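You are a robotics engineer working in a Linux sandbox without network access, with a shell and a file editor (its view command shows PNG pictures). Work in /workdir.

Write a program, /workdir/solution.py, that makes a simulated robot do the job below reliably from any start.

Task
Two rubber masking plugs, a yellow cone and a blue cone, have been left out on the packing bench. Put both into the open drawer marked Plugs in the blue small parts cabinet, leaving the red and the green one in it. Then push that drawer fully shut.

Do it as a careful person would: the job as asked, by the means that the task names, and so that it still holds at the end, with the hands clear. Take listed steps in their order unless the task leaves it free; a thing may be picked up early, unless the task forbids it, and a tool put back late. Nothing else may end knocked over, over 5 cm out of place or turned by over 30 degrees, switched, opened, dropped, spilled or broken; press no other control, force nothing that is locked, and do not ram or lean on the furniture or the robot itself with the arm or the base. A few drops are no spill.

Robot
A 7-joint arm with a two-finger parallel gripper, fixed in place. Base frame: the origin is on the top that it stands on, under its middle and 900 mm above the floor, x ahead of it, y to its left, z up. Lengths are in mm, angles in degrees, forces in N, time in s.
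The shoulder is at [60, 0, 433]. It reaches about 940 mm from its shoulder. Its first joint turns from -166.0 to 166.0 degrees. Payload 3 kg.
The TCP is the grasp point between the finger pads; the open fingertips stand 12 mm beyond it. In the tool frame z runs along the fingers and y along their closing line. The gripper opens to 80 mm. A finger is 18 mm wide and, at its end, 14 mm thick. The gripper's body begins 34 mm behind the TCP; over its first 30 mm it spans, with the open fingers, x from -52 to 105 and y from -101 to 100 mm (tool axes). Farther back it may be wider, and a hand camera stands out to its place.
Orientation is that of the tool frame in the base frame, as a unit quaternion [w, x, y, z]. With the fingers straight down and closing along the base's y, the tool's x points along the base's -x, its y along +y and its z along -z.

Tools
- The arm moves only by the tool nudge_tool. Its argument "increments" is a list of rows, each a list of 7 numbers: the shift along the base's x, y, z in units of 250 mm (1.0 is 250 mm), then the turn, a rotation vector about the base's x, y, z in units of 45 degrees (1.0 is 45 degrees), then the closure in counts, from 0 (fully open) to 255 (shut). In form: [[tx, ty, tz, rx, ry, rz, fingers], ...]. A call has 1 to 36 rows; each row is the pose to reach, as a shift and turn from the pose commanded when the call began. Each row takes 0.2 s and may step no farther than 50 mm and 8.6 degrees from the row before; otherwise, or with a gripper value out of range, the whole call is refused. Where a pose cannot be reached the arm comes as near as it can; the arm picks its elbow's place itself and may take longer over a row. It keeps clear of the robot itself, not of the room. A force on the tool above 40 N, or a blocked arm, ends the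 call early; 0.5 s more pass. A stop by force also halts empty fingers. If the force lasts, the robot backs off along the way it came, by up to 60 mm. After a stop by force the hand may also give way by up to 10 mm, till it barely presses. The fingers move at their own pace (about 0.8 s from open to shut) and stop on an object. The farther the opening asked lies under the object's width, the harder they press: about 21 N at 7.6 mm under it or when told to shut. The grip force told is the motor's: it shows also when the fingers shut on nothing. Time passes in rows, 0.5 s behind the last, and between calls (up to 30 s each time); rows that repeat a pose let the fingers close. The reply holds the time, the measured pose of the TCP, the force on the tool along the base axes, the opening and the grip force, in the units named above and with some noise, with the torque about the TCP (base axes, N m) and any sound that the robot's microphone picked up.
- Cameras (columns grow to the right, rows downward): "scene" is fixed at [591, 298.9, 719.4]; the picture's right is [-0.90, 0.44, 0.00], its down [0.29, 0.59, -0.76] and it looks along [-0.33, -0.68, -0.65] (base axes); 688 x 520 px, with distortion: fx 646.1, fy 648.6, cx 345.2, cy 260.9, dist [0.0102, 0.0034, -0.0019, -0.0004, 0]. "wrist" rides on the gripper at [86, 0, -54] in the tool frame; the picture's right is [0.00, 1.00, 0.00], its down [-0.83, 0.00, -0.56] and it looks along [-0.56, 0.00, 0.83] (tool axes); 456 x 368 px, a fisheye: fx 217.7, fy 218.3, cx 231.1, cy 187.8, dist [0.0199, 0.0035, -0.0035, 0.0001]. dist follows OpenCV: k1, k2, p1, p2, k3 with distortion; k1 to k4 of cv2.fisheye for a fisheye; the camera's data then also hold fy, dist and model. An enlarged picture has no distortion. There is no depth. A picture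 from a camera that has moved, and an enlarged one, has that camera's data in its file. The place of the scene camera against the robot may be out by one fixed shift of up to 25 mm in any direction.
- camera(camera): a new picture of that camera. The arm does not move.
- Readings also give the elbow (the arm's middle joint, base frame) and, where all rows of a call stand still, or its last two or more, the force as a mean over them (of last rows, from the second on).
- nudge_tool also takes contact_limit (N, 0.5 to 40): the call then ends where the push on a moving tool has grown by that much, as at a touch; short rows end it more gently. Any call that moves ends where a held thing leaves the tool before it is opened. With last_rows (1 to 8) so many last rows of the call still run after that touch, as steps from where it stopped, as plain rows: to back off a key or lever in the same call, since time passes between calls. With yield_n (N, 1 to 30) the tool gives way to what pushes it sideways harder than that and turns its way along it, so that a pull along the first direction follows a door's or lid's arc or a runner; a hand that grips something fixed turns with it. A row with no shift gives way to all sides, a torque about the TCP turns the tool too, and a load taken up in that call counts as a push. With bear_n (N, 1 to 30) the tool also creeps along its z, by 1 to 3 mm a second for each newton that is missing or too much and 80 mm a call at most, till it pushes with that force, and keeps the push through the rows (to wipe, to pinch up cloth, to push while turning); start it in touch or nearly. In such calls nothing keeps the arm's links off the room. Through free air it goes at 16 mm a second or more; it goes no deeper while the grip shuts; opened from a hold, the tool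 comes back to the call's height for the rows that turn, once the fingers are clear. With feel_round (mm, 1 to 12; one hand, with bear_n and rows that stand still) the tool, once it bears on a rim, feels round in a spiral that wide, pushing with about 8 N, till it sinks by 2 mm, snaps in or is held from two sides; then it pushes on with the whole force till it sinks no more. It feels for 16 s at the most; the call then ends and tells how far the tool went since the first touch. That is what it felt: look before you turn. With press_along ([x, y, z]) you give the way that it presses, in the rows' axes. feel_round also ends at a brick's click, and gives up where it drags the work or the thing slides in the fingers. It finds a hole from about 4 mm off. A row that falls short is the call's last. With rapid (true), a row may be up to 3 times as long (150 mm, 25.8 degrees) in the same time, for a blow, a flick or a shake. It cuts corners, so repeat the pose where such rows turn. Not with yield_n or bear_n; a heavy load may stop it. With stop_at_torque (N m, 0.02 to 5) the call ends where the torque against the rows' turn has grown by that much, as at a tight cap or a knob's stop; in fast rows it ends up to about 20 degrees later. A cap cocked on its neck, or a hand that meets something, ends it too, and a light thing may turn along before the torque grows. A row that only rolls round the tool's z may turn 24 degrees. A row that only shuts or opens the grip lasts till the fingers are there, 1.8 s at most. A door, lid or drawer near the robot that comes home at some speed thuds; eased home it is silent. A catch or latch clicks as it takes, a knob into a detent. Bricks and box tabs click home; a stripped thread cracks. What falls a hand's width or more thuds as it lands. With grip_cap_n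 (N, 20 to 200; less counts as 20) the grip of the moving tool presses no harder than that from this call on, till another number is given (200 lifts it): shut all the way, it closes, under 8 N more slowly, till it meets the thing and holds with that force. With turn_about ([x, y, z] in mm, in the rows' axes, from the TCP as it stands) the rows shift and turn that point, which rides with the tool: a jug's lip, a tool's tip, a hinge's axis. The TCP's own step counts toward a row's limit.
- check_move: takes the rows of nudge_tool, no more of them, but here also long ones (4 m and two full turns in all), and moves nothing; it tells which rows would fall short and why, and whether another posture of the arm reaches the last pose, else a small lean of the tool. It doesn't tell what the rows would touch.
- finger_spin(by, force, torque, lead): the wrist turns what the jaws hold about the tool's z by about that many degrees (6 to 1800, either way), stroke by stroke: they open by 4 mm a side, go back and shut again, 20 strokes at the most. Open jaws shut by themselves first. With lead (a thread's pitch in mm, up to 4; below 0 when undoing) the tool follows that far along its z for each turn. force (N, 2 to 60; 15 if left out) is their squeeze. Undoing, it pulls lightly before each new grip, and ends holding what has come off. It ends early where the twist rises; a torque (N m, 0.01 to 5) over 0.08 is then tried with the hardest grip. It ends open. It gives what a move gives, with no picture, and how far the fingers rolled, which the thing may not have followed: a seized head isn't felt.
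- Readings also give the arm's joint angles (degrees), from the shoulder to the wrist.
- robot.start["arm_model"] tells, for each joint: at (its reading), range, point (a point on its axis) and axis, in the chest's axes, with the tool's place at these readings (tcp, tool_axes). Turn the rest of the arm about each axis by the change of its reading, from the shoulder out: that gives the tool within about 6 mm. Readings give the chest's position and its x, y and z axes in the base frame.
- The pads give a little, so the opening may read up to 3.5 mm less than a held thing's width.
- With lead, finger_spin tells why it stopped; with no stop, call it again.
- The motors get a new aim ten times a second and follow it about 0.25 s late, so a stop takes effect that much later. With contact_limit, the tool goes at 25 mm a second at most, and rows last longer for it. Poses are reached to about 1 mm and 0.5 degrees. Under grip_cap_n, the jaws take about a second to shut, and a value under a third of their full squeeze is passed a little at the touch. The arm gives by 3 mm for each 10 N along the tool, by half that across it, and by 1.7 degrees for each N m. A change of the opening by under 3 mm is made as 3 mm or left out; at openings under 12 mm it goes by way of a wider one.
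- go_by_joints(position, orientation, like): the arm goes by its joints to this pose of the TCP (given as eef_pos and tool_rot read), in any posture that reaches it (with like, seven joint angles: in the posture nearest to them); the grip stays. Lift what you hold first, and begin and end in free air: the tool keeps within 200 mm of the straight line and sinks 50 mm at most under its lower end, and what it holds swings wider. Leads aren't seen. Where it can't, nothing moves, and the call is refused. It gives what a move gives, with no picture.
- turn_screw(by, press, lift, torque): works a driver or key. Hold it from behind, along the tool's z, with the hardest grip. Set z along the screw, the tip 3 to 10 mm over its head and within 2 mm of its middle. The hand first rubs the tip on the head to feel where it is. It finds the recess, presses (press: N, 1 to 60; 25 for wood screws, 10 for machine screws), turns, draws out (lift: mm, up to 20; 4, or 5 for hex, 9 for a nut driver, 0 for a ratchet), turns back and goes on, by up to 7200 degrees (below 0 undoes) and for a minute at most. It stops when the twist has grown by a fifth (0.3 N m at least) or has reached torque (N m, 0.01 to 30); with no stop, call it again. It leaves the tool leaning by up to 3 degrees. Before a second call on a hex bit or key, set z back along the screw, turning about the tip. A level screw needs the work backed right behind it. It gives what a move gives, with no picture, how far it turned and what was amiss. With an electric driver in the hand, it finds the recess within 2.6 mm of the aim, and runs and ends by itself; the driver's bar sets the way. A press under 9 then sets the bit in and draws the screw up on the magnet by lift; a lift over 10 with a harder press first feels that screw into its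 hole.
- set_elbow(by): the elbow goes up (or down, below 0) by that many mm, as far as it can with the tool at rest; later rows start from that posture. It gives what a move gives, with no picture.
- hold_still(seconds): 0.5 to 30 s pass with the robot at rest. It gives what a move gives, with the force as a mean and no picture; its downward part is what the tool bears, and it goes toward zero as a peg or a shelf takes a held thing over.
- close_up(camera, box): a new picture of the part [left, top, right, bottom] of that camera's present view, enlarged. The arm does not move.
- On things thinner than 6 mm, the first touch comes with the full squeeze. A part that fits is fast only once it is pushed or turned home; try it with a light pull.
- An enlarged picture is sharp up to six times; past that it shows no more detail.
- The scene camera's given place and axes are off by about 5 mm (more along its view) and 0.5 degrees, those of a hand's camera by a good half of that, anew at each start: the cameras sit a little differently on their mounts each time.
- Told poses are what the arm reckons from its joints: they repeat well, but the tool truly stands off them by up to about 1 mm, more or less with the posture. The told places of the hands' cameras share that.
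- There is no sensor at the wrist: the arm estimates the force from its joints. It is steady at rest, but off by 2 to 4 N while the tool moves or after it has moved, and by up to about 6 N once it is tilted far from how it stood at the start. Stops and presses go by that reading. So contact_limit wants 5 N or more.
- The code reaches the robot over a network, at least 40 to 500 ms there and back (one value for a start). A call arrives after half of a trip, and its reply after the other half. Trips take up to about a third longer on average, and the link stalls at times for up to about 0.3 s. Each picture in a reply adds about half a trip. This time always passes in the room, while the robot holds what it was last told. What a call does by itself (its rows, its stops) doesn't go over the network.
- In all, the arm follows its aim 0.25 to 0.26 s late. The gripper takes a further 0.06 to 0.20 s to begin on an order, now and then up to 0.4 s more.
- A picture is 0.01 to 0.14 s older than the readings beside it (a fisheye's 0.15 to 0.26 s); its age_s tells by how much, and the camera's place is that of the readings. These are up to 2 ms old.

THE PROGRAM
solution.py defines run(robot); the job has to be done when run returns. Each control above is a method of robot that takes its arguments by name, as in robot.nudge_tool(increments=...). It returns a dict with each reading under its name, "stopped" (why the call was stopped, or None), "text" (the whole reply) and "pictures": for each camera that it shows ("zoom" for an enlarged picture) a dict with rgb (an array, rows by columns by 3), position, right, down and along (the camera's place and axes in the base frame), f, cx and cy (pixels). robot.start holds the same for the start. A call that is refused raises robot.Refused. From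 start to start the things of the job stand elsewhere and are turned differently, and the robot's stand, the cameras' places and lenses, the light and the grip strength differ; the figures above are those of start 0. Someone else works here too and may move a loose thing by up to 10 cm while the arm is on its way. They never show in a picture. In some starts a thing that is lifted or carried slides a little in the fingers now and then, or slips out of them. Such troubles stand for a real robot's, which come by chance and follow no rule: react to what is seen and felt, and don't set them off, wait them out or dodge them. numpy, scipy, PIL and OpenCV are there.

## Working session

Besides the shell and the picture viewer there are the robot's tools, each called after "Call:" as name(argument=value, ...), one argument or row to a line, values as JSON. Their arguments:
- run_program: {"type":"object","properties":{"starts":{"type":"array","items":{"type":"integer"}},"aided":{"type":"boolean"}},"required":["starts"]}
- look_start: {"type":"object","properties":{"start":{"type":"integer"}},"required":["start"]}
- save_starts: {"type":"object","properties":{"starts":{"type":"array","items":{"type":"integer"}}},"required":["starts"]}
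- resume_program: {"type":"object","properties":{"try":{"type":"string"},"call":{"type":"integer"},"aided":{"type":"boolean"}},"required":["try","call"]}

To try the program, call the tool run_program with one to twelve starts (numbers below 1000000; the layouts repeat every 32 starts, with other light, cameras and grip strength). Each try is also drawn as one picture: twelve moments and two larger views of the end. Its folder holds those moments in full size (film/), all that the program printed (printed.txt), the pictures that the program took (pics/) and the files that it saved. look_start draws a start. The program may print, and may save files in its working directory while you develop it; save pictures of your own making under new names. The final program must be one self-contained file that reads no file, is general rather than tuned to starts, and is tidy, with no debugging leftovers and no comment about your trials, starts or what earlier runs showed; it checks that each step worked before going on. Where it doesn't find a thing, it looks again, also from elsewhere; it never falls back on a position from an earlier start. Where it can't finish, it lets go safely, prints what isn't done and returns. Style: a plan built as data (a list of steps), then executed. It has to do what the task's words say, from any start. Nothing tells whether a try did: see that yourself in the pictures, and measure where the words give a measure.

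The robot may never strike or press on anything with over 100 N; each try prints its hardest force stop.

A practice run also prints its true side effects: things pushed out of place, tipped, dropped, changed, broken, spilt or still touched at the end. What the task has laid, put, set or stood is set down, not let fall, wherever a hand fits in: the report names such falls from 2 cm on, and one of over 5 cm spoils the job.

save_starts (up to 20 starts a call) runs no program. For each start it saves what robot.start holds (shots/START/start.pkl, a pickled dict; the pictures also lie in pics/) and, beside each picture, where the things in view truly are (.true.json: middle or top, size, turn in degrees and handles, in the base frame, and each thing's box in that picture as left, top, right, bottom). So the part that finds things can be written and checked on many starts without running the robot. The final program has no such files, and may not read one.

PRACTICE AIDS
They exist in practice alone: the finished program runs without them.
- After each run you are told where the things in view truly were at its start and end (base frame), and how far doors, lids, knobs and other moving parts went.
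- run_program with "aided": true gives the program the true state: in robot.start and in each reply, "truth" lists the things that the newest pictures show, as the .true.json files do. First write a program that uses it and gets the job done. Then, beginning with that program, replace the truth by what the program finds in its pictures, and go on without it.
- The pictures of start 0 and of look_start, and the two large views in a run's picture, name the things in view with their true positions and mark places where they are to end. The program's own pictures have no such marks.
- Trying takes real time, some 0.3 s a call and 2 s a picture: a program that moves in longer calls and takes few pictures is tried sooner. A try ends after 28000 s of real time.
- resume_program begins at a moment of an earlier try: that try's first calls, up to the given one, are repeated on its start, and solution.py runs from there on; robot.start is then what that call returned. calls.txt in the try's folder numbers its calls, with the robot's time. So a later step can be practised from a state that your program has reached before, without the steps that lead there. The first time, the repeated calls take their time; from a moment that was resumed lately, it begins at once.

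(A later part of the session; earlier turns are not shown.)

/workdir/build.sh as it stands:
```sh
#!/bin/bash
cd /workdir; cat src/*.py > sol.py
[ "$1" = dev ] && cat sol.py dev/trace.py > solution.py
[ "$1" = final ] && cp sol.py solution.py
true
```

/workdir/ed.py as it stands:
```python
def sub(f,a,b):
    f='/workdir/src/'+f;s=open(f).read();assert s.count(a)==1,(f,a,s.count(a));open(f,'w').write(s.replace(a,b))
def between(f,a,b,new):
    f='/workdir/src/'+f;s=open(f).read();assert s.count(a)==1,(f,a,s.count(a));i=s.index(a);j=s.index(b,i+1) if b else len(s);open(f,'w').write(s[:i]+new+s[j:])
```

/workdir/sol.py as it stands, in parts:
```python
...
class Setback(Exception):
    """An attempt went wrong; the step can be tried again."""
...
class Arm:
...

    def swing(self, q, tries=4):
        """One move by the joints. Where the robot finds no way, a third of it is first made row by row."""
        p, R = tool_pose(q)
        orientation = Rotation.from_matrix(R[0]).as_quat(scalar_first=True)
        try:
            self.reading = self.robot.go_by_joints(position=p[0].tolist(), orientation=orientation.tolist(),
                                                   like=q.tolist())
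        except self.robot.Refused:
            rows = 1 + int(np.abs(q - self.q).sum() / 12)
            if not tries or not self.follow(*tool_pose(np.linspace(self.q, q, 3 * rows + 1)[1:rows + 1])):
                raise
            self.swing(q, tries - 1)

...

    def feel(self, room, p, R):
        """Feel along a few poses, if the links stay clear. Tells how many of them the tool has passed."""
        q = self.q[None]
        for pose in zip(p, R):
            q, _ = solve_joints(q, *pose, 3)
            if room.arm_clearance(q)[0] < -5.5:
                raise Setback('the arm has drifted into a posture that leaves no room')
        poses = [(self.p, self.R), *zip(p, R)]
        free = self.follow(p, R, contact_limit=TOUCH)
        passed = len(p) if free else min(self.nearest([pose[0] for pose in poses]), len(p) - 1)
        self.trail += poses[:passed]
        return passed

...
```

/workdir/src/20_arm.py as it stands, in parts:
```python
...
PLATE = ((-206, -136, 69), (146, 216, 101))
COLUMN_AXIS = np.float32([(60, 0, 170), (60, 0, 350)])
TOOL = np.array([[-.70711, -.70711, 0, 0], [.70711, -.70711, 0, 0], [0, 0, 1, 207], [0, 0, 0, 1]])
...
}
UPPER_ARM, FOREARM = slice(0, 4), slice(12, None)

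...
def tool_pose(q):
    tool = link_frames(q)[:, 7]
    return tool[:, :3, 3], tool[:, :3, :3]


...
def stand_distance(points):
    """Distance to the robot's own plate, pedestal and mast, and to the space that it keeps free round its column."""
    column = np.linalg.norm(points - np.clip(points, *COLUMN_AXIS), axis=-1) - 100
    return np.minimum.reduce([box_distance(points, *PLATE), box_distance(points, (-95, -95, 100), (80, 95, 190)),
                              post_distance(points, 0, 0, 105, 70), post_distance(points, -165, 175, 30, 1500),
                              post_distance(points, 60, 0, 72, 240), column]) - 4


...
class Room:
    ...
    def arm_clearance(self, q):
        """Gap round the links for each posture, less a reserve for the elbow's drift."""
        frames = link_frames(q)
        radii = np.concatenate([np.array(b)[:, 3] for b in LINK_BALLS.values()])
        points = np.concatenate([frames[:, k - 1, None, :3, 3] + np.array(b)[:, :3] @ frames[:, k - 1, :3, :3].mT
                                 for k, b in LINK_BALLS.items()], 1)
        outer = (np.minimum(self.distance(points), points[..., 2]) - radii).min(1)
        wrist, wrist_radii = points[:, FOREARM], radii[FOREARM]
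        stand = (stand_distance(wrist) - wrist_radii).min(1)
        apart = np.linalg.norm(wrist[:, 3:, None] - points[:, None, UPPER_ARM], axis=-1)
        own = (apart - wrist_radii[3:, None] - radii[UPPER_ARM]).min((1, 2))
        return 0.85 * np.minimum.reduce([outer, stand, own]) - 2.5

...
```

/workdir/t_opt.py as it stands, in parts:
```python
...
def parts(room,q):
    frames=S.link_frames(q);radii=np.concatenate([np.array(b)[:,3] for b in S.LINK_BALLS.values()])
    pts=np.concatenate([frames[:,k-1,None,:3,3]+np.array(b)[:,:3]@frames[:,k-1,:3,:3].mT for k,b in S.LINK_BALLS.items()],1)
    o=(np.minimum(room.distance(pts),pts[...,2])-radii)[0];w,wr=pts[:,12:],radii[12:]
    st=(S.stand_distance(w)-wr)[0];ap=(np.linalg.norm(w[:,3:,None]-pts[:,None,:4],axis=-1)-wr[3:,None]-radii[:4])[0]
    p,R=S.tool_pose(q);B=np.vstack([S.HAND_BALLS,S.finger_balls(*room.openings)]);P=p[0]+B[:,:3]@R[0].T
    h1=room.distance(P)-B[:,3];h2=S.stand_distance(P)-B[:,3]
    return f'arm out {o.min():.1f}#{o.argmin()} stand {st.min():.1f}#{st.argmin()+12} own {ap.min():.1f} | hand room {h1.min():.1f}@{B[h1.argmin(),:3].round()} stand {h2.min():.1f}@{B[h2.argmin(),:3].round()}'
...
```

```bash
cd /workdir && cp -r src src_bak1 && cp sol.py sol_old.py && cat > e1.py <<'E'
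from ed import *
sub('src/20_arm.py',"COLUMN_AXIS = np.float32([(60, 0, 170), (60, 0, 350)])","COLUMN_AXIS = np.float32([(60, 0, 150), (60, 0, 350)])")
sub('src/20_arm.py',"axis=-1) - 100\n","axis=-1) - 106\n")
sub('src/20_arm.py',"UPPER_ARM, FOREARM = slice(0, 4), slice(12, None)","UPPER_ARM, BEYOND, WRIST = slice(0, 4), slice(4, None), slice(15, None)")
between('src/20_arm.py',"        wrist, wrist_radii = points","        return 0.85 *","""        stand = (stand_distance(points[:, BEYOND]) - radii[BEYOND]).min(1)
        apart = np.linalg.norm(points[:, WRIST, None] - points[:, None, UPPER_ARM], axis=-1)
        own = (apart - radii[WRIST, None] - radii[UPPER_ARM]).min((1, 2))
""")
between('src/40_robot.py',"    def swing(self","    def feel(self",'''    def swing(self, q, splits=2):
        """One move by the joints. Where the robot finds no way, it is made in two parts."""
        p, R = tool_pose(q)
        orientation = Rotation.from_matrix(R[0]).as_quat(scalar_first=True)
        try:
            self.reading = self.robot.go_by_joints(position=p[0].tolist(), orientation=orientation.tolist(),
                                                   like=q.tolist())
        except self.robot.Refused:
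            if not splits:
                raise
            self.swing((2 * self.q + q) / 3, splits - 1)
            self.swing(q, splits - 1)
        if self.reading['stopped']:
            raise Setback(f"a move was stopped ({self.reading['stopped']})")

    def travel(self, route):
        """Go through postures by the joints, in parts so short that the tool keeps to the planned line."""
        for goal in route:
            for q in np.linspace(self.q, goal, 2 + int(np.abs(goal - self.q)[:6].max() / 50))[1:]:
                self.swing(q)

''')
E
cat ed.py; python e1.py && ./build.sh dev && sed -n '/def arm_clearance/,/def clearance/p' sol.py && sed -n '/def swing/,/def feel/p' sol.py && time python t_all.py 3 35 3 35
```

```text
def sub(f,a,b):
    f='/workdir/src/'+f;s=open(f).read();assert s.count(a)==1,(f,a,s.count(a));open(f,'w').write(s.replace(a,b))
def between(f,a,b,new):
    f='/workdir/src/'+f;s=open(f).read();assert s.count(a)==1,(f,a,s.count(a));i=s.index(a);j=s.index(b,i+1) if b else len(s);open(f,'w').write(s[:i]+new+s[j:])Traceback (most recent call last):
  File "/workdir/e1.py", line 2, in <module>
    sub('src/20_arm.py',"COLUMN_AXIS = np.float32([(60, 0, 170), (60, 0, 350)])","COLUMN_AXIS = np.float32([(60, 0, 150), (60, 0, 350)])")
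    ~~~^^^^^^^^^^^^^^^^^^^^^^^^^^^^^^^^^^^^^^^^^^^^^^^^^^^^^^^^^^^^^^^^^^^^^^^^^^^^^^^^^^^^^^^^^^^^^^^^^^^^^^^^^^^^^^^^^^^^^^^^^^^^^^^^^^^
  File "/workdir/ed.py", line 2, in sub
    f='/workdir/src/'+f;s=open(f).read();assert s.count(a)==1,(f,a,s.count(a));open(f,'w').write(s.replace(a,b))
                          ~~~~^^^
FileNotFoundError: [Errno 2] No such file or directory: '/workdir/src/src/20_arm.py'
```

```bash
cd /workdir && sed -i "s#'src/#'#" e1.py && python e1.py && ./build.sh dev && sed -n '/def arm_clearance/,/def clearance/p' sol.py && sed -n '/def swing/,/def feel/p' sol.py && time python t_all.py 3 3 3
```

```text
    def arm_clearance(self, q):
        """Gap round the links for each posture, less a reserve for the elbow's drift."""
        frames = link_frames(q)
        radii = np.concatenate([np.array(b)[:, 3] for b in LINK_BALLS.values()])
        points = np.concatenate([frames[:, k - 1, None, :3, 3] + np.array(b)[:, :3] @ frames[:, k - 1, :3, :3].mT
                                 for k, b in LINK_BALLS.items()], 1)
        outer = (np.minimum(self.distance(points), points[..., 2]) - radii).min(1)
        stand = (stand_distance(points[:, BEYOND]) - radii[BEYOND]).min(1)
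        apart = np.linalg.norm(points[:, WRIST, None] - points[:, None, UPPER_ARM], axis=-1)
        own = (apart - radii[WRIST, None] - radii[UPPER_ARM]).min((1, 2))
        return 0.85 * np.minimum.reduce([outer, stand, own]) - 2.5

    def clearance(self, q):
    def swing(self, q, splits=2):
        """One move by the joints. Where the robot finds no way, it is made in two parts."""
        p, R = tool_pose(q)
        orientation = Rotation.from_matrix(R[0]).as_quat(scalar_first=True)
        try:
            self.reading = self.robot.go_by_joints(position=p[0].tolist(), orientation=orientation.tolist(),
                                                   like=q.tolist())
        except self.robot.Refused:
            if not splits:
                raise
            self.swing((2 * self.q + q) / 3, splits - 1)
            self.swing(q, splits - 1)
        if self.reading['stopped']:
            raise Setback(f"a move was stopped ({self.reading['stopped']})")

    def travel(self, route):
        """Go through postures by the joints, in parts so short that the tool keeps to the planned line."""
        for goal in route:
            for q in np.linspace(self.q, goal, 2 + int(np.abs(goal - self.q)[:6].max() / 50))[1:]:
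                self.swing(q)

    def feel(self, room, p, R):
3 b gap 9.1 m 7 [-116.  194.   19.] ypr [134. -13.   9.] n 1/8 4s | stow 5.2 [-11.  98.  43.] 1/10 4s
3 y gap -2.7 m -31 [-305.  118.   32.] ypr [ 88. -18.  17.] n 2/33 6s | stow None 10s
    shut gap 6.9 m 7 [ -0. 187.  48.] ypr [-60. -57.   0.] n 2/6 49 3s
3 b gap 9.0 m 7 [-116.  194.   19.] ypr [134. -13.   9.] n 1/8 4s | stow 5.5 [-11.  98.  44.] 1/10 4s
3 y NONE 4s 
    shut gap 6.5 m 9 [ -0. 186.  49.] ypr [-60. -52.   0.] n 1/5 48 1s
3 b gap 8.9 m 7 [-116.  194.   19.] ypr [134. -12.   9.] n 1/8 4s | stow 5.3 [-11.  98.  43.] 1/10 4s
3 y gap -2.8 m -31 [-305.  118.   32.] ypr [ 89. -18.  17.] n 2/36 6s | stow 7.0 [16. 98. 55.] 2/10 9s
    shut gap 6.5 m 10 [ -0. 186.  49.] ypr [-60. -52.   0.] n 1/5 48 1s
real	0m41.277s
user	0m41.176s
sys	0m0.248s
```

Call:
run_program(
  starts=[21,22,23,24,25,26,28,30],
)

```text
start 21: the program ran to its end; ended at 233 s after 115 calls; force stops 0; side effects: none; picture: runs/023_start21/film.png
truly, at the start (base frame, mm): masking cone middle [18.0, -189.0, 13.0], turned 166.0 degrees; parts plugs top [119.0, -465.0, 21.0], turned 135.0 degrees; masking cone middle [76.0, -325.0, 13.0], turned 146.0 degrees; plugs parts drawer middle [143.0, -441.0, 40.0], slid to 130.0 (shut 0.0, open 152.0); size five parts drawer middle [51.0, -533.0, 298.0], slid to 0.0 (shut 0.0, open 152.0); size six parts drawer middle [-64.0, -418.0, 298.0], slid to 0.0 (shut 0.0, open 152.0); rivets parts drawer middle [51.0, -533.0, 212.0], slid to 0.0 (shut 0.0, open 152.0); pins parts drawer middle [-64.0, -418.0, 212.0], slid to 0.0 (shut 0.0, open 152.0); clips parts drawer middle [51.0, -533.0, 126.0], slid to 0.0 (shut 0.0, open 152.0); size four parts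 drawer middle [166.0, -649.0, 298.0], slid to 0.0 (shut 0.0, open 152.0); ties parts drawer middle [-64.0, -418.0, 126.0], slid to 0.0 (shut 0.0, open 152.0); circlips parts drawer middle [166.0, -649.0, 212.0], slid to 0.0 (shut 0.0, open 152.0); masking cone middle [149.0, -438.0, 34.0], turned 135.0 degrees; masking cone middle [90.0, -493.0, 34.0], turned 132.0 degrees; size eight parts drawer middle [-180.0, -303.0, 298.0], slid to 0.0 (shut 0.0, open 152.0); lamps parts drawer middle [166.0, -649.0, 126.0], slid to 0.0 (shut 0.0, open 152.0)
truly, at the end (base frame, mm): plugs parts drawer middle [51.0, -533.0, 40.0], slid to -0.0 (shut 0.0, open 152.0); packing paper wad middle [331.0, -281.0, 21.0]; rivets parts drawer middle [51.0, -533.0, 212.0], slid to 0.0 (shut 0.0, open 152.0); sample box middle [153.0, -125.0, 22.0], turned 125.0 degrees; clips parts drawer middle [51.0, -533.0, 126.0], slid to 0.0 (shut 0.0, open 152.0); size five parts drawer middle [51.0, -533.0, 298.0], slid to 0.0 (shut 0.0, open 152.0); pins parts drawer middle [-64.0, -418.0, 212.0], slid to 0.0 (shut 0.0, open 152.0); ties parts drawer middle [-64.0, -418.0, 126.0], slid to 0.0 (shut 0.0, open 152.0); size six parts drawer middle [-64.0, -418.0, 298.0], slid to 0.0 (shut 0.0, open 152.0); circlips parts drawer middle [166.0, -649.0, 212.0], slid to 0.0 (shut 0.0, open 152.0); lamps parts drawer middle [166.0, -649.0, 126.0], slid to 0.0 (shut 0.0, open 152.0); shims parts drawer middle [-64.0, -418.0, 40.0], slid to 0.0 (shut 0.0, open 152.0); size four parts drawer middle [166.0, -649.0, 298.0], slid to 0.0 (shut 0.0, open 152.0); caps parts drawer middle [166.0, -649.0, 40.0], slid to -0.0 (shut 0.0, open 152.0); shipping carton middle [495.0, -509.0, 50.0], turned 135.0 degrees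; steel shim middle [-116.0, -472.0, 22.0], turned 143.0 degrees
truly, parts that move: plugs parts drawer slides from 0 (shut) to 152 (open) mm: 130 at the start, -0 to 130 on the way, -0 at the end; size five parts drawer slides from 0 (shut) to 152 (open) mm: 0 at the start, 0 to 0 on the way, 0 at the end; size six parts drawer slides from 0 (shut) to 152 (open) mm: 0 at the start, 0 to 0 on the way, 0 at the end; rivets parts drawer slides from 0 (shut) to 152 (open) mm: 0 at the start, 0 to 0 on the way, 0 at the end; pins parts drawer slides from 0 (shut) to 152 (open) mm: 0 at the start, 0 to 0 on the way, 0 at the end; clips parts drawer slides from 0 (shut) to 152 (open) mm: 0 at the start, 0 to 0 on the way, 0 at the end; size four parts drawer slides from 0 (shut) to 152 (open) mm: 0 at the start, 0 to 0 on the way, 0 at the end; ties parts drawer slides from 0 (shut) to 152 (open) mm: 0 at the start, 0 to 0 on the way, 0 at the end
done: find the cabinet and the plugs
done: put the blue plug into the drawer
done: make room beside it
  setback: a move was stopped (the held thing left the tool; the commanded pose is now the measured one)
done: put the yellow plug into the drawer
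done: see that the plugs are in the drawer
done: push the drawer shut

start 22: the program ran to its end; ended at 163 s after 85 calls; force stops 0; side effects: none; picture: runs/023_start22/film.png
truly, at the start (base frame, mm): masking cone middle [74.0, -194.0, 13.0], turned -113.0 degrees; parts plugs top [119.0, -465.0, 21.0], turned 135.0 degrees; masking cone middle [163.0, -205.0, 13.0], turned -179.0 degrees; plugs parts drawer middle [143.0, -441.0, 40.0], slid to 130.0 (shut 0.0, open 152.0); packing paper wad middle [331.0, -281.0, 21.0]; size five parts drawer middle [51.0, -533.0, 298.0], slid to 0.0 (shut 0.0, open 152.0); shipping carton middle [495.0, -509.0, 50.0], turned 135.0 degrees; size four parts drawer middle [166.0, -649.0, 298.0], slid to 0.0 (shut 0.0, open 152.0)
truly, at the end (base frame, mm): plugs parts drawer middle [51.0, -533.0, 40.0], slid to -0.0 (shut 0.0, open 152.0); packing paper wad middle [331.0, -281.0, 21.0]; sample box middle [213.0, -112.0, 22.0], turned 125.0 degrees; clips parts drawer middle [51.0, -533.0, 126.0], slid to 0.0 (shut 0.0, open 152.0); pins parts drawer middle [-65.0, -418.0, 212.0], slid to 0.0 (shut 0.0, open 152.0); ties parts drawer middle [-65.0, -418.0, 126.0], slid to 0.0 (shut 0.0, open 152.0); size six parts drawer middle [-65.0, -418.0, 298.0], slid to 0.0 (shut 0.0, open 152.0); circlips parts drawer middle [166.0, -649.0, 212.0], slid to 0.0 (shut 0.0, open 152.0); lamps parts drawer middle [166.0, -649.0, 126.0], slid to 0.0 (shut 0.0, open 152.0); shims parts drawer middle [-65.0, -418.0, 40.0], slid to 0.0 (shut 0.0, open 152.0); size four parts drawer middle [166.0, -649.0, 298.0], slid to 0.0 (shut 0.0, open 152.0); caps parts drawer middle [166.0, -649.0, 40.0], slid to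 0.0 (shut 0.0, open 152.0); shipping carton middle [495.0, -509.0, 50.0], turned 135.0 degrees; steel shim middle [-116.0, -472.0, 22.0], turned 143.0 degrees; springs parts drawer middle [-180.0, -303.0, 212.0], slid to 0.0 (shut 0.0, open 152.0); spray nozzle middle [-176.0, -300.0, 128.0], turned 123.0 degrees
truly, parts that move: plugs parts drawer slides from 0 (shut) to 152 (open) mm: 130 at the start, -0 to 130 on the way, -0 at the end; size five parts drawer slides from 0 (shut) to 152 (open) mm: 0 at the start, 0 to 0 on the way, 0 at the end; size four parts drawer slides from 0 (shut) to 152 (open) mm: 0 at the start, 0 to 0 on the way, 0 at the end; size six parts drawer slides from 0 (shut) to 152 (open) mm: 0 at the start, 0 to 0 on the way, 0 at the end; rivets parts drawer slides from 0 (shut) to 152 (open) mm: 0 at the start, 0 to 0 on the way, 0 at the end; pins parts drawer slides from 0 (shut) to 152 (open) mm: 0 at the start, 0 to 0 on the way, 0 at the end; circlips parts drawer slides from 0 (shut) to 152 (open) mm: 0 at the start, 0 to 0 on the way, 0 at the end; clips parts drawer slides from 0 (shut) to 152 (open) mm: 0 at the start, 0 to 0 on the way, 0 at the end
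done: find the cabinet and the plugs
done: put the blue plug into the drawer
done: make room beside it
done: put the yellow plug into the drawer
done: see that the plugs are in the drawer
done: push the drawer shut

start 23: the program ran to its end; ended at 241 s after 99 calls; force stops 0; side effects: none; picture: runs/023_start23/film.png
truly, at the start (base frame, mm): masking cone middle [230.0, -72.0, 13.0], turned 32.0 degrees; parts plugs top [513.0, -195.0, 21.0], turned 180.0 degrees; masking cone middle [329.0, -24.0, 13.0], turned -152.0 degrees; plugs parts drawer middle [513.0, -161.0, 40.0], slid to 130.0 (shut 0.0, open 152.0); size six parts drawer middle [350.0, -291.0, 298.0], slid to 0.0 (shut 0.0, open 152.0); size five parts drawer middle [513.0, -291.0, 298.0], slid to 0.0 (shut 0.0, open 152.0); pins parts drawer middle [350.0, -291.0, 212.0], slid to 0.0 (shut 0.0, open 152.0); size eight parts drawer middle [187.0, -291.0, 298.0], slid to 0.0 (shut 0.0, open 152.0); rivets parts drawer middle [513.0, -291.0, 212.0], slid to 0.0 (shut 0.0, open 152.0); springs parts drawer middle [187.0, -291.0, 212.0], slid to 0.0 (shut 0.0, open 152.0); ties parts drawer middle [350.0, -291.0, 126.0], slid to 0.0 (shut 0.0, open 152.0); clips parts drawer middle [513.0, -291.0, 126.0], slid to 0.0 (shut 0.0, open 152.0); tips parts drawer middle [187.0, -291.0, 126.0], slid to 0.0 (shut 0.0, open 152.0); spray nozzle middle [188.0, -287.0, 128.0], turned 168.0 degrees; size four parts drawer middle [676.0, -291.0, 298.0], slid to 0.0 (shut 0.0, open 152.0); size ten parts drawer middle [24.0, -291.0, 298.0], slid to 0.0 (shut 0.0, open 152.0)
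truly, at the end (base frame, mm): plugs parts drawer middle [513.0, -291.0, 40.0], slid to -0.0 (shut 0.0, open 152.0); packing paper wad middle [532.0, 85.0, 21.0]; rivets parts drawer middle [513.0, -291.0, 212.0], slid to 0.0 (shut 0.0, open 152.0); clips parts drawer middle [513.0, -291.0, 126.0], slid to 0.0 (shut 0.0, open 152.0); size five parts drawer middle [513.0, -291.0, 298.0], slid to 0.0 (shut 0.0, open 152.0); pins parts drawer middle [350.0, -291.0, 212.0], slid to 0.0 (shut 0.0, open 152.0); sample box middle [253.0, 70.0, 22.0], turned 170.0 degrees; ties parts drawer middle [350.0, -291.0, 126.0], slid to 0.0 (shut 0.0, open 152.0); size six parts drawer middle [350.0, -291.0, 298.0], slid to 0.0 (shut 0.0, open 152.0); circlips parts drawer middle [676.0, -291.0, 212.0], slid to 0.0 (shut 0.0, open 152.0); lamps parts drawer middle [676.0, -291.0, 126.0], slid to 0.0 (shut 0.0, open 152.0); shims parts drawer middle [350.0, -291.0, 40.0], slid to 0.0 (shut 0.0, open 152.0); size four parts drawer middle [676.0, -291.0, 298.0], slid to 0.0 (shut 0.0, open 152.0); caps parts drawer middle [676.0, -291.0, 40.0], slid to 0.0 (shut 0.0, open 152.0); shipping carton middle [810.0, 40.0, 50.0], turned 180.0 degrees; masking cone middle [512.0, -365.0, 34.0], turned 177.0 degrees
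truly, parts that move: plugs parts drawer slides from 0 (shut) to 152 (open) mm: 130 at the start, -0 to 130.1 on the way, -0 at the end; size six parts drawer slides from 0 (shut) to 152 (open) mm: 0 at the start, 0 to 0 on the way, 0 at the end; size five parts drawer slides from 0 (shut) to 152 (open) mm: 0 at the start, 0 to 0 on the way, 0 at the end; pins parts drawer slides from 0 (shut) to 152 (open) mm: 0 at the start, 0 to 0 on the way, 0 at the end; size eight parts drawer slides from 0 (shut) to 152 (open) mm: 0 at the start, 0 to 0 on the way, 0 at the end; rivets parts drawer slides from 0 (shut) to 152 (open) mm: 0 at the start, 0 to 0 on the way, 0 at the end; springs parts drawer slides from 0 (shut) to 152 (open) mm: 0 at the start, 0 to 0 on the way, 0 at the end; ties parts drawer slides from 0 (shut) to 152 (open) mm: 0 at the start, 0 to 0 on the way, 0 at the end
done: find the cabinet and the plugs
done: put the blue plug into the drawer
done: make room beside it
  setback: a move was stopped (the held thing left the tool; the commanded pose is now the measured one)
done: put the yellow plug into the drawer
done: see that the plugs are in the drawer
done: push the drawer shut

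start 24: the program ran to its end; ended at 182 s after 87 calls; force stops 0; side effects: none; picture: runs/023_start24/film.png
truly, at the start (base frame, mm): masking cone middle [338.0, -188.0, 13.0], turned -140.0 degrees; parts plugs top [563.0, -245.0, 21.0], turned 180.0 degrees; masking cone middle [390.0, -178.0, 13.0], turned -42.0 degrees; plugs parts drawer middle [563.0, -211.0, 40.0], slid to 130.0 (shut 0.0, open 152.0); packing paper wad middle [582.0, 35.0, 21.0]; sample box middle [380.0, -16.0, 22.0], turned 170.0 degrees; masking cone middle [566.0, -204.0, 34.0], turned -180.0 degrees
truly, at the end (base frame, mm): plugs parts drawer middle [563.0, -341.0, 40.0], slid to -0.0 (shut 0.0, open 152.0); packing paper wad middle [582.0, 35.0, 21.0]; sample box middle [380.0, -16.0, 22.0], turned 170.0 degrees; rivets parts drawer middle [563.0, -341.0, 212.0], slid to 0.0 (shut 0.0, open 152.0); clips parts drawer middle [563.0, -341.0, 126.0], slid to 0.0 (shut 0.0, open 152.0); size five parts drawer middle [563.0, -341.0, 298.0], slid to 0.0 (shut 0.0, open 152.0); pins parts drawer middle [400.0, -341.0, 212.0], slid to 0.0 (shut 0.0, open 152.0); ties parts drawer middle [400.0, -341.0, 126.0], slid to 0.0 (shut 0.0, open 152.0); size six parts drawer middle [400.0, -341.0, 298.0], slid to 0.0 (shut 0.0, open 152.0); circlips parts drawer middle [726.0, -341.0, 212.0], slid to 0.0 (shut 0.0, open 152.0); lamps parts drawer middle [726.0, -341.0, 126.0], slid to 0.0 (shut 0.0, open 152.0); shims parts drawer middle [400.0, -341.0, 40.0], slid to -0.0 (shut 0.0, open 152.0); size four parts drawer middle [726.0, -341.0, 298.0], slid to 0.0 (shut 0.0, open 152.0); caps parts drawer middle [726.0, -341.0, 40.0], slid to -0.0 (shut 0.0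, open 152.0); shipping carton middle [860.0, -10.0, 50.0], turned 180.0 degrees; steel shim middle [402.0, -416.0, 22.0], turned -172.0 degrees
truly, parts that move: plugs parts drawer slides from 0 (shut) to 152 (open) mm: 130 at the start, -0 to 130 on the way, -0 at the end; size five parts drawer slides from 0 (shut) to 152 (open) mm: 0 at the start, 0 to 0 on the way, 0 at the end; size six parts drawer slides from 0 (shut) to 152 (open) mm: 0 at the start, 0 to 0 on the way, 0 at the end; rivets parts drawer slides from 0 (shut) to 152 (open) mm: 0 at the start, 0 to 0 on the way, 0 at the end; pins parts drawer slides from 0 (shut) to 152 (open) mm: 0 at the start, 0 to 0 on the way, 0 at the end; size four parts drawer slides from 0 (shut) to 152 (open) mm: 0 at the start, 0 to 0 on the way, 0 at the end; clips parts drawer slides from 0 (shut) to 152 (open) mm: 0 at the start, 0 to 0 on the way, 0 at the end; circlips parts drawer slides from 0 (shut) to 152 (open) mm: 0 at the start, 0 to 0 on the way, 0 at the end
done: find the cabinet and the plugs
done: put the blue plug into the drawer
done: make room beside it
done: put the yellow plug into the drawer
done: see that the plugs are in the drawer
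done: push the drawer shut

start 25: the program ran to its end; ended at 206 s after 100 calls; force stops 0; side effects: none; picture: runs/023_start25/film.png
truly, at the start (base frame, mm): masking cone middle [257.0, 148.0, 13.0], turned -78.0 degrees; parts plugs top [571.0, 225.0, 21.0], turned -135.0 degrees; masking cone middle [325.0, 324.0, 13.0], turned -23.0 degrees; plugs parts drawer middle [548.0, 249.0, 40.0], slid to 130.0 (shut 0.0, open 152.0); size six parts drawer middle [524.0, 41.0, 298.0], slid to 0.0 (shut 0.0, open 152.0); hex bolt middle [521.0, 45.0, 283.0], turned -149.0 degrees; size five parts drawer middle [639.0, 157.0, 298.0], slid to 0.0 (shut 0.0, open 152.0); pins parts drawer middle [524.0, 41.0, 212.0], slid to 0.0 (shut 0.0, open 152.0); size eight parts drawer middle [409.0, -74.0, 298.0], slid to 0.0 (shut 0.0, open 152.0); hex bolt middle [408.0, -72.0, 285.0], turned -139.0 degrees; rivets parts drawer middle [639.0, 157.0, 212.0], slid to 0.0 (shut 0.0, open 152.0); ties parts drawer middle [524.0, 41.0, 126.0], slid to 0.0 (shut 0.0, open 152.0); springs parts drawer middle [409.0, -74.0, 212.0], slid to 0.0 (shut 0.0, open 152.0); clips parts drawer middle [639.0, 157.0, 126.0], slid to 0.0 (shut 0.0, open 152.0); size four parts drawer middle [755.0, 272.0, 298.0], slid to 0.0 (shut 0.0, open 152.0); tips parts drawer middle [409.0, -74.0, 126.0], slid to 0.0 (shut 0.0, open 152.0)
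truly, at the end (base frame, mm): plugs parts drawer middle [639.0, 157.0, 40.0], slid to -0.0 (shut 0.0, open 152.0); packing paper wad middle [387.0, 437.0, 21.0]; sample box middle [284.0, 254.0, 22.0], turned -145.0 degrees; rivets parts drawer middle [639.0, 157.0, 212.0], slid to 0.0 (shut 0.0, open 152.0); clips parts drawer middle [639.0, 157.0, 126.0], slid to 0.0 (shut 0.0, open 152.0); size five parts drawer middle [639.0, 157.0, 298.0], slid to 0.0 (shut 0.0, open 152.0); pins parts drawer middle [524.0, 41.0, 212.0], slid to 0.0 (shut 0.0, open 152.0); ties parts drawer middle [524.0, 41.0, 126.0], slid to 0.0 (shut 0.0, open 152.0); size six parts drawer middle [524.0, 41.0, 298.0], slid to 0.0 (shut 0.0, open 152.0); circlips parts drawer middle [755.0, 272.0, 212.0], slid to 0.0 (shut 0.0, open 152.0); lamps parts drawer middle [755.0, 272.0, 126.0], slid to 0.0 (shut 0.0, open 152.0); shims parts drawer middle [524.0, 41.0, 40.0], slid to -0.0 (shut 0.0, open 152.0); size four parts drawer middle [755.0, 272.0, 298.0], slid to 0.0 (shut 0.0, open 152.0); caps parts drawer middle [755.0, 272.0, 40.0], slid to -0.0 (shut 0.0, open 152.0); shipping carton middle [615.0, 601.0, 50.0], turned -135.0 degrees; masking cone middle [691.0, 103.0, 34.0], turned -138.0 degrees
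truly, parts that move: plugs parts drawer slides from 0 (shut) to 152 (open) mm: 130 at the start, -0 to 130.1 on the way, -0 at the end; size six parts drawer slides from 0 (shut) to 152 (open) mm: 0 at the start, 0 to 0 on the way, 0 at the end; size five parts drawer slides from 0 (shut) to 152 (open) mm: 0 at the start, 0 to 0 on the way, 0 at the end; pins parts drawer slides from 0 (shut) to 152 (open) mm: 0 at the start, 0 to 0 on the way, 0 at the end; size eight parts drawer slides from 0 (shut) to 152 (open) mm: 0 at the start, 0 to 0 on the way, 0 at the end; rivets parts drawer slides from 0 (shut) to 152 (open) mm: 0 at the start, 0 to 0 on the way, 0 at the end; ties parts drawer slides from 0 (shut) to 152 (open) mm: 0 at the start, 0 to 0 on the way, 0 at the end; springs parts drawer slides from 0 (shut) to 152 (open) mm: 0 at the start, 0 to 0 on the way, 0 at the end
done: find the cabinet and the plugs
done: put the blue plug into the drawer
done: make room beside it
  setback: the yellow plug is not between the fingers
done: put the yellow plug into the drawer
done: see that the plugs are in the drawer
done: push the drawer shut

start 26: the program ran to its end; ended at 191 s after 80 calls; force stops 0; side effects: none; picture: runs/023_start26/film.png
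truly, at the start (base frame, mm): masking cone middle [280.0, -159.0, 13.0], turned 56.0 degrees; parts plugs top [513.0, -245.0, 21.0], turned 180.0 degrees; masking cone middle [332.0, -144.0, 13.0], turned -1.0 degrees; plugs parts drawer middle [513.0, -211.0, 40.0], slid to 130.0 (shut 0.0, open 152.0); size six parts drawer middle [350.0, -341.0, 298.0], slid to 0.0 (shut 0.0, open 152.0); size five parts drawer middle [513.0, -341.0, 298.0], slid to 0.0 (shut 0.0, open 152.0); hex bolt middle [351.0, -416.0, 283.0], turned -168.0 degrees; pins parts drawer middle [350.0, -341.0, 212.0], slid to 0.0 (shut 0.0, open 152.0); small hex bolt middle [515.0, -415.0, 283.0], turned -169.0 degrees; rivets parts drawer middle [513.0, -341.0, 212.0], slid to 0.0 (shut 0.0, open 152.0); size eight parts drawer middle [187.0, -341.0, 298.0], slid to 0.0 (shut 0.0, open 152.0); hex bolt middle [185.0, -419.0, 285.0], turned 172.0 degrees; ties parts drawer middle [350.0, -341.0, 126.0], slid to 0.0 (shut 0.0, open 152.0); springs parts drawer middle [187.0, -341.0, 212.0], slid to 0.0 (shut 0.0, open 152.0); clips parts drawer middle [513.0, -341.0, 126.0], slid to 0.0 (shut 0.0, open 152.0); size four parts drawer middle [676.0, -341.0, 298.0], slid to 0.0 (shut 0.0, open 152.0)
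truly, at the end (base frame, mm): plugs parts drawer middle [513.0, -341.0, 40.0], slid to -0.0 (shut 0.0, open 152.0); packing paper wad middle [532.0, 35.0, 21.0]; rivets parts drawer middle [513.0, -341.0, 212.0], slid to 0.0 (shut 0.0, open 152.0); clips parts drawer middle [513.0, -341.0, 126.0], slid to 0.0 (shut 0.0, open 152.0); size five parts drawer middle [513.0, -341.0, 298.0], slid to 0.0 (shut 0.0, open 152.0); ties parts drawer middle [350.0, -341.0, 126.0], slid to 0.0 (shut 0.0, open 152.0); circlips parts drawer middle [676.0, -341.0, 212.0], slid to 0.0 (shut 0.0, open 152.0); lamps parts drawer middle [676.0, -341.0, 126.0], slid to 0.0 (shut 0.0, open 152.0); sample box middle [216.0, 20.0, 22.0], turned 170.0 degrees; shims parts drawer middle [350.0, -341.0, 40.0], slid to -0.0 (shut 0.0, open 152.0); size four parts drawer middle [676.0, -341.0, 298.0], slid to 0.0 (shut 0.0, open 152.0); caps parts drawer middle [676.0, -341.0, 40.0], slid to 0.0 (shut 0.0, open 152.0); shipping carton middle [810.0, -10.0, 50.0], turned 180.0 degrees; steel shim middle [352.0, -416.0, 22.0], turned -172.0 degrees; springs parts drawer middle [187.0, -341.0, 212.0], slid to 0.0 (shut 0.0, open 152.0); spray nozzle middle [188.0, -337.0, 128.0], turned 168.0 degrees
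truly, parts that move: plugs parts drawer slides from 0 (shut) to 152 (open) mm: 130 at the start, -0 to 130 on the way, -0 at the end; size six parts drawer slides from 0 (shut) to 152 (open) mm: 0 at the start, 0 to 0 on the way, 0 at the end; size five parts drawer slides from 0 (shut) to 152 (open) mm: 0 at the start, 0 to 0 on the way, 0 at the end; pins parts drawer slides from 0 (shut) to 152 (open) mm: 0 at the start, 0 to 0 on the way, 0 at the end; rivets parts drawer slides from 0 (shut) to 152 (open) mm: 0 at the start, 0 to 0 on the way, 0 at the end; size eight parts drawer slides from 0 (shut) to 152 (open) mm: 0 at the start, 0 to 0 on the way, 0 at the end; ties parts drawer slides from 0 (shut) to 152 (open) mm: 0 at the start, 0 to 0 on the way, 0 at the end; springs parts drawer slides from 0 (shut) to 152 (open) mm: 0 at the start, 0 to 0 on the way, 0 at the end
done: find the cabinet and the plugs
done: put the blue plug into the drawer
done: make room beside it
done: put the yellow plug into the drawer
done: see that the plugs are in the drawer
done: push the drawer shut

start 28: the program ran to its end; ended at 165 s after 77 calls; force stops 0; side effects: none; picture: runs/023_start28/film.png
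truly, at the start (base frame, mm): masking cone middle [46.0, -296.0, 13.0], turned -178.0 degrees; parts plugs top [190.0, -536.0, 21.0], turned 135.0 degrees; masking cone middle [149.0, -266.0, 13.0], turned 179.0 degrees; plugs parts drawer middle [213.0, -512.0, 40.0], slid to 130.0 (shut 0.0, open 152.0); size six parts drawer middle [6.0, -489.0, 298.0], slid to 0.0 (shut 0.0, open 152.0); pins parts drawer middle [6.0, -489.0, 212.0], slid to 0.0 (shut 0.0, open 152.0); size eight parts drawer middle [-109.0, -374.0, 298.0], slid to 0.0 (shut 0.0, open 152.0); size five parts drawer middle [122.0, -604.0, 298.0], slid to 0.0 (shut 0.0, open 152.0); springs parts drawer middle [-109.0, -374.0, 212.0], slid to 0.0 (shut 0.0, open 152.0); rivets parts drawer middle [122.0, -604.0, 212.0], slid to 0.0 (shut 0.0, open 152.0); ties parts drawer middle [6.0, -489.0, 126.0], slid to 0.0 (shut 0.0, open 152.0); tips parts drawer middle [-109.0, -374.0, 126.0], slid to 0.0 (shut 0.0, open 152.0); spray nozzle middle [-105.0, -371.0, 128.0], turned 123.0 degrees; clips parts drawer middle [122.0, -604.0, 126.0], slid to 0.0 (shut 0.0, open 152.0); size ten parts drawer middle [-224.0, -258.0, 298.0], slid to 0.0 (shut 0.0, open 152.0); shims parts drawer middle [6.0, -489.0, 40.0], slid to -0.0 (shut 0.0, open 152.0)
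truly, at the end (base frame, mm): plugs parts drawer middle [122.0, -604.0, 40.0], slid to -0.0 (shut 0.0, open 152.0); packing paper wad middle [401.0, -352.0, 21.0]; sample box middle [280.0, -252.0, 22.0], turned 125.0 degrees; rivets parts drawer middle [122.0, -604.0, 212.0], slid to 0.0 (shut 0.0, open 152.0); clips parts drawer middle [122.0, -604.0, 126.0], slid to 0.0 (shut 0.0, open 152.0); size five parts drawer middle [122.0, -604.0, 298.0], slid to 0.0 (shut 0.0, open 152.0); pins parts drawer middle [6.0, -489.0, 212.0], slid to 0.0 (shut 0.0, open 152.0); ties parts drawer middle [6.0, -489.0, 126.0], slid to 0.0 (shut 0.0, open 152.0); size six parts drawer middle [6.0, -489.0, 298.0], slid to 0.0 (shut 0.0, open 152.0); circlips parts drawer middle [237.0, -719.0, 212.0], slid to 0.0 (shut 0.0, open 152.0); lamps parts drawer middle [237.0, -719.0, 126.0], slid to 0.0 (shut 0.0, open 152.0); shims parts drawer middle [6.0, -489.0, 40.0], slid to -0.0 (shut 0.0, open 152.0); size four parts drawer middle [237.0, -719.0, 298.0], slid to 0.0 (shut 0.0, open 152.0); caps parts drawer middle [237.0, -719.0, 40.0], slid to 0.0 (shut 0.0, open 152.0); shipping carton middle [566.0, -580.0, 50.0], turned 135.0 degrees; steel shim middle [-45.0, -543.0, 22.0], turned 143.0 degrees
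truly, parts that move: plugs parts drawer slides from 0 (shut) to 152 (open) mm: 130 at the start, -0 to 130 on the way, -0 at the end; size six parts drawer slides from 0 (shut) to 152 (open) mm: 0 at the start, 0 to 0 on the way, 0 at the end; pins parts drawer slides from 0 (shut) to 152 (open) mm: 0 at the start, 0 to 0 on the way, 0 at the end; size eight parts drawer slides from 0 (shut) to 152 (open) mm: 0 at the start, 0 to 0 on the way, 0 at the end; size five parts drawer slides from 0 (shut) to 152 (open) mm: 0 at the start, 0 to 0 on the way, 0 at the end; springs parts drawer slides from 0 (shut) to 152 (open) mm: 0 at the start, 0 to 0 on the way, 0 at the end; rivets parts drawer slides from 0 (shut) to 152 (open) mm: 0 at the start, 0 to 0 on the way, 0 at the end; ties parts drawer slides from 0 (shut) to 152 (open) mm: 0 at the start, 0 to 0 on the way, 0 at the end
done: find the cabinet and the plugs
done: put the blue plug into the drawer
done: make room beside it
done: put the yellow plug into the drawer
done: see that the plugs are in the drawer
done: push the drawer shut

start 30: the program ran to its end; ended at 262 s after 117 calls; force stops 0; side effects: none; picture: runs/023_start30/film.png
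truly, at the start (base frame, mm): masking cone middle [355.0, 99.0, 13.0], turned -17.0 degrees; parts plugs top [536.0, 189.0, 21.0], turned -135.0 degrees; masking cone middle [339.0, 327.0, 13.0], turned -55.0 degrees; plugs parts drawer middle [512.0, 213.0, 40.0], slid to 130.0 (shut 0.0, open 152.0); packing paper wad middle [352.0, 401.0, 21.0]; sample box middle [255.0, 211.0, 22.0], turned -145.0 degrees; size six parts drawer middle [489.0, 6.0, 298.0], slid to 0.0 (shut 0.0, open 152.0); size five parts drawer middle [604.0, 121.0, 298.0], slid to 0.0 (shut 0.0, open 152.0); pins parts drawer middle [489.0, 6.0, 212.0], slid to 0.0 (shut 0.0, open 152.0); rivets parts drawer middle [604.0, 121.0, 212.0], slid to 0.0 (shut 0.0, open 152.0); masking cone middle [509.0, 220.0, 34.0], turned -135.0 degrees; ties parts drawer middle [489.0, 6.0, 126.0], slid to 0.0 (shut 0.0, open 152.0); size eight parts drawer middle [374.0, -109.0, 298.0], slid to 0.0 (shut 0.0, open 152.0); clips parts drawer middle [604.0, 121.0, 126.0], slid to 0.0 (shut 0.0, open 152.0); small hex bolt middle [715.0, 243.0, 282.0], turned -121.0 degrees; size four parts drawer middle [719.0, 236.0, 298.0], slid to 0.0 (shut 0.0, open 152.0)
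truly, at the end (base frame, mm): plugs parts drawer middle [604.0, 121.0, 40.0], slid to -0.0 (shut 0.0, open 152.0); packing paper wad middle [352.0, 401.0, 21.0]; sample box middle [255.0, 211.0, 22.0], turned -145.0 degrees; rivets parts drawer middle [604.0, 121.0, 212.0], slid to 0.0 (shut 0.0, open 152.0); clips parts drawer middle [604.0, 121.0, 126.0], slid to 0.0 (shut 0.0, open 152.0); size five parts drawer middle [604.0, 121.0, 298.0], slid to 0.0 (shut 0.0, open 152.0); pins parts drawer middle [489.0, 6.0, 212.0], slid to 0.0 (shut 0.0, open 152.0); ties parts drawer middle [489.0, 6.0, 126.0], slid to 0.0 (shut 0.0, open 152.0); size six parts drawer middle [489.0, 6.0, 298.0], slid to 0.0 (shut 0.0, open 152.0); circlips parts drawer middle [719.0, 236.0, 212.0], slid to 0.0 (shut 0.0, open 152.0); lamps parts drawer middle [719.0, 236.0, 126.0], slid to 0.0 (shut 0.0, open 152.0); small hex bolt middle [715.0, 243.0, 282.0], turned -121.0 degrees; shims parts drawer middle [489.0, 6.0, 40.0], slid to 0.0 (shut 0.0, open 152.0); size four parts drawer middle [719.0, 236.0, 298.0], slid to 0.0 (shut 0.0, open 152.0); caps parts drawer middle [719.0, 236.0, 40.0], slid to 0.0 (shut 0.0, open 152.0); shipping carton middle [580.0, 566.0, 50.0], turned -135.0 degrees
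truly, parts that move: plugs parts drawer slides from 0 (shut) to 152 (open) mm: 130 at the start, -0 to 130 on the way, -0 at the end; size six parts drawer slides from 0 (shut) to 152 (open) mm: 0 at the start, 0 to 0 on the way, 0 at the end; size five parts drawer slides from 0 (shut) to 152 (open) mm: 0 at the start, 0 to 0 on the way, 0 at the end; pins parts drawer slides from 0 (shut) to 152 (open) mm: 0 at the start, 0 to 0 on the way, 0 at the end; rivets parts drawer slides from 0 (shut) to 152 (open) mm: 0 at the start, 0 to 0 on the way, 0 at the end; ties parts drawer slides from 0 (shut) to 152 (open) mm: 0 at the start, 0 to 0 on the way, 0 at the end; size eight parts drawer slides from 0 (shut) to 152 (open) mm: 0 at the start, 0 to 0 on the way, 0 at the end; clips parts drawer slides from 0 (shut) to 152 (open) mm: 0 at the start, 0 to 0 on the way, 0 at the end
done: find the cabinet and the plugs
  setback: a move was stopped (the held thing left the tool; the commanded pose is now the measured one)
  setback: a move was stopped (the held thing left the tool; the commanded pose is now the measured one)
done: put the blue plug into the drawer
done: make room beside it
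done: put the yellow plug into the drawer
done: see that the plugs are in the drawer
done: push the drawer shut
```

```bash
cd /workdir && for s in 21 22 23 24 25 26 28 30; do echo == $s; grep -E "see|setback|REFUSED|out of reach|blocked" runs/023_start$s/log.txt | grep -B1 -A5 -E "setback|REFUSED|reach|blocked" | cut -c1-170 | head -24; grep see runs/023_start$s/log.txt | tail -1; tail -1 runs/023_start$s/log.txt; done
```

```text
== 21
  see y[-266.7  156.5   13. ]x4 r[ 3. 70. 34.]x4 b[-35.6  97.6  34. ]x1
  setback: a move was stopped (the held thing left the tool; the commanded pose is now the measured one)
  see y[-124.8  349.5    9.5][ 0.7  0.7 -0.1]x1 r[ 2.6 70.2 34. ]x1 g[ -0.4 -17.4  34. ]x1
  see y[-124.7  349.1    9.5][ 0.7  0.7 -0.1]x2 r[ 3.9 68.2 34. ]x2 g[  0.1 -14.8  34. ]x2 b[-33.8  96.8  34. ]x1
  see y[-124.9  346.9   13. ]x3 r[ 3.  69.9 34. ]x3 b[-34.7  97.7  34. ]x2
  see y[-125.   349.2    9.5][ 0.7  0.7 -0.1]x4 r[ 2.8 69.8 34. ]x4 b[-35.5  97.7  34. ]x3 g[ -0.9 -13.7  34. ]x1
  see y[-125.5  350.     9.5][ 0.7  0.7 -0.1]x4 r[ 2.8 69.8 34. ]x4 b[-35.5  97.7  34. ]x3 g[ -0.9 -13.7  34. ]x1
done: see that the plugs are in the drawer
real 308s
== 22
done: see that the plugs are in the drawer
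real 215s
== 23
  see y[-284.9  151.9   13. ]x4 r[ 2.8 69.1 34. ]x4 g[ -1.5 -11.9  34. ]x4 b[-37.8  84.4  34. ]x1
  setback: a move was stopped (the held thing left the tool; the commanded pose is now the measured one)
  see y[-42.8 166.4   9.5][ 0.6 -0.8 -0.1]x1 r[ 2.6 68.7 34. ]x1 g[ -1.6 -16.6  34. ]x1
  see y[-44.5 167.3   9.5][-0.8  0.6 -0.1]x2 r[ 2.6 68.7 34. ]x1 g[ -1.6 -16.6  34. ]x1
  see y[-45.  166.9  13. ]x3 r[ 2.8 69.1 34. ]x2 g[-0.9 -3.2 30.5][ 1.  -0.2 -0.1]x1 b[-37.9  84.6  34. ]x1
  see y[-44.6 166.8  13. ]x4 r[ 2.7 68.9 34. ]x3 g[ -1.  -13.5  34. ]x2 b[-37.7  84.3  34. ]x2
  see y[-47.  169.3  13. ]x4 r[ 2.8 69.  34. ]x4 g[ -1.  -13.5  34. ]x2 b[-37.1  84.1  34. ]x3
done: see that the plugs are in the drawer
real 318s
== 24
done: see that the plugs are in the drawer
real 230s
== 25
  see y[-273.9  196.6   13. ]x4 r[ 2.6 69.7 34. ]x4 g[-1.5 -8.9 34. ]x4 b[-36.3 100.6  34. ]x1
  setback: the yellow plug is not between the fingers
  see y[-274.3  230.     9.5][-0.9  0.3 -0.1]x1 r[ 2.6 68.9 34. ]x1 g[ -0.8 -14.8  34. ]x1
  see y[-274.4  230.9    9.5][-0.9  0.5 -0.1]x2 r[ 3.9 69.5 34. ]x2 g[  0.2 -13.7  34. ]x2
  see y[-275.3  230.1    9.5][-0.9  0.4 -0.1]x3 r[ 3.3 69.5 34. ]x3 g[ 0.2 -4.2 30.5][ 0.9  0.5 -0.1]x1 b[-35.7 100.5  34. ]x1
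  see y[-275.5  230.1    9.5][-0.9  0.4 -0.1]x4 r[ 3.  69.4 34. ]x4 g[ -1.  -11.8  34. ]x2 b[-35.7 100.1  34. ]x2
  see y[-276.2  230.9    9.5][-0.9  0.5 -0.1]x4 r[ 3.  69.4 34. ]x4 g[ -1.  -11.8  34. ]x2 b[-35.7 100.1  34. ]x2
done: see that the plugs are in the drawer
real 270s
== 26
done: see that the plugs are in the drawer
real 238s
== 28
done: see that the plugs are in the drawer
real 211s
== 30
  see y[-193.4   92.7   13. ]x4 b[-42.5 266.9  13. ]x4 r[ 2.6 69.4 34. ]x4 g[ -1.7 -11.4  34. ]x2
  setback: a move was stopped (the held thing left the tool; the commanded pose is now the measured one)
  see y[-193.3   91.7   13. ]x1 b[-55.5 185.1   9.5][ 0.9  0.4 -0.1]x1 r[ 2.6 69.2 34. ]x1 g[ -1.7 -16.6  34. ]x1
  see y[-191.9   92.8   13. ]x2 b[-55.4 185.4   9.5][ 0.9  0.4 -0.1]x2 r[ 2.6 69.2 34. ]x1 g[ -1.7 -16.6  34. ]x1
  see y[-192.9   92.9   13. ]x3 b[-55.7 185.7   9.5][ 0.9  0.4 -0.1]x3 r[ 2.6 68.9 34. ]x2
  see y[-193.    92.9   13. ]x4 b[-55.7 185.7   9.5][ 0.9  0.4 -0.1]x4 r[ 2.7 68.9 34. ]x3 g[ -0.8 -13.1  34. ]x1
  see y[-193.4   93.    13. ]x4 b[-56.  185.9   9.5][ 0.9  0.4 -0.1]x4 r[ 2.7 68.8 34. ]x4 g[ -1.3 -13.8  34. ]x2
  see y[-193.8   92.8   13. ]x4 b[-55.9 185.9   9.5][ 0.9  0.4 -0.1]x4 r[ 2.8 68.8 34. ]x4 g[ -1.  -13.7  34. ]x3
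  setback: a move was stopped (the held thing left the tool; the commanded pose is now the measured one)
  see y[-193.5   92.1   13. ]x1 b[118.4 233.5   9.5][-0.8 -0.6 -0.1]x1 r[ 2.4 69.2 34. ]x1 g[ -1.4 -15.6  34. ]x1
  see y[-192.4   92.7   13. ]x2 b[118.8 233.6   9.5][-0.8 -0.6 -0.1]x2 r[ 2.4 69.2 34. ]x1 g[ -1.4 -15.6  34. ]x1
  see y[-193.1   92.8   13. ]x3 b[118.8 233.6   9.5][-0.8 -0.6 -0.1]x2 r[ 2.9 69.  34. ]x2 g[-1.6 -2.9 30.5][-0.5 -0.8 -0.1]x1
  see y[-193.1   92.7   13. ]x4 b[118.8 233.6   9.5][-0.8 -0.6 -0.1]x2 r[ 2.7 68.9 34. ]x3 g[ -1.4 -12.8  34. ]x2
  see y[-193.1   92.7   13. ]x4 b[119.  233.2   9.5][-0.8 -0.6 -0.1]x3 r[ 2.7 68.9 34. ]x3 g[ -1.4 -12.8  34. ]x2
done: see that the plugs are in the drawer
real 334s
```

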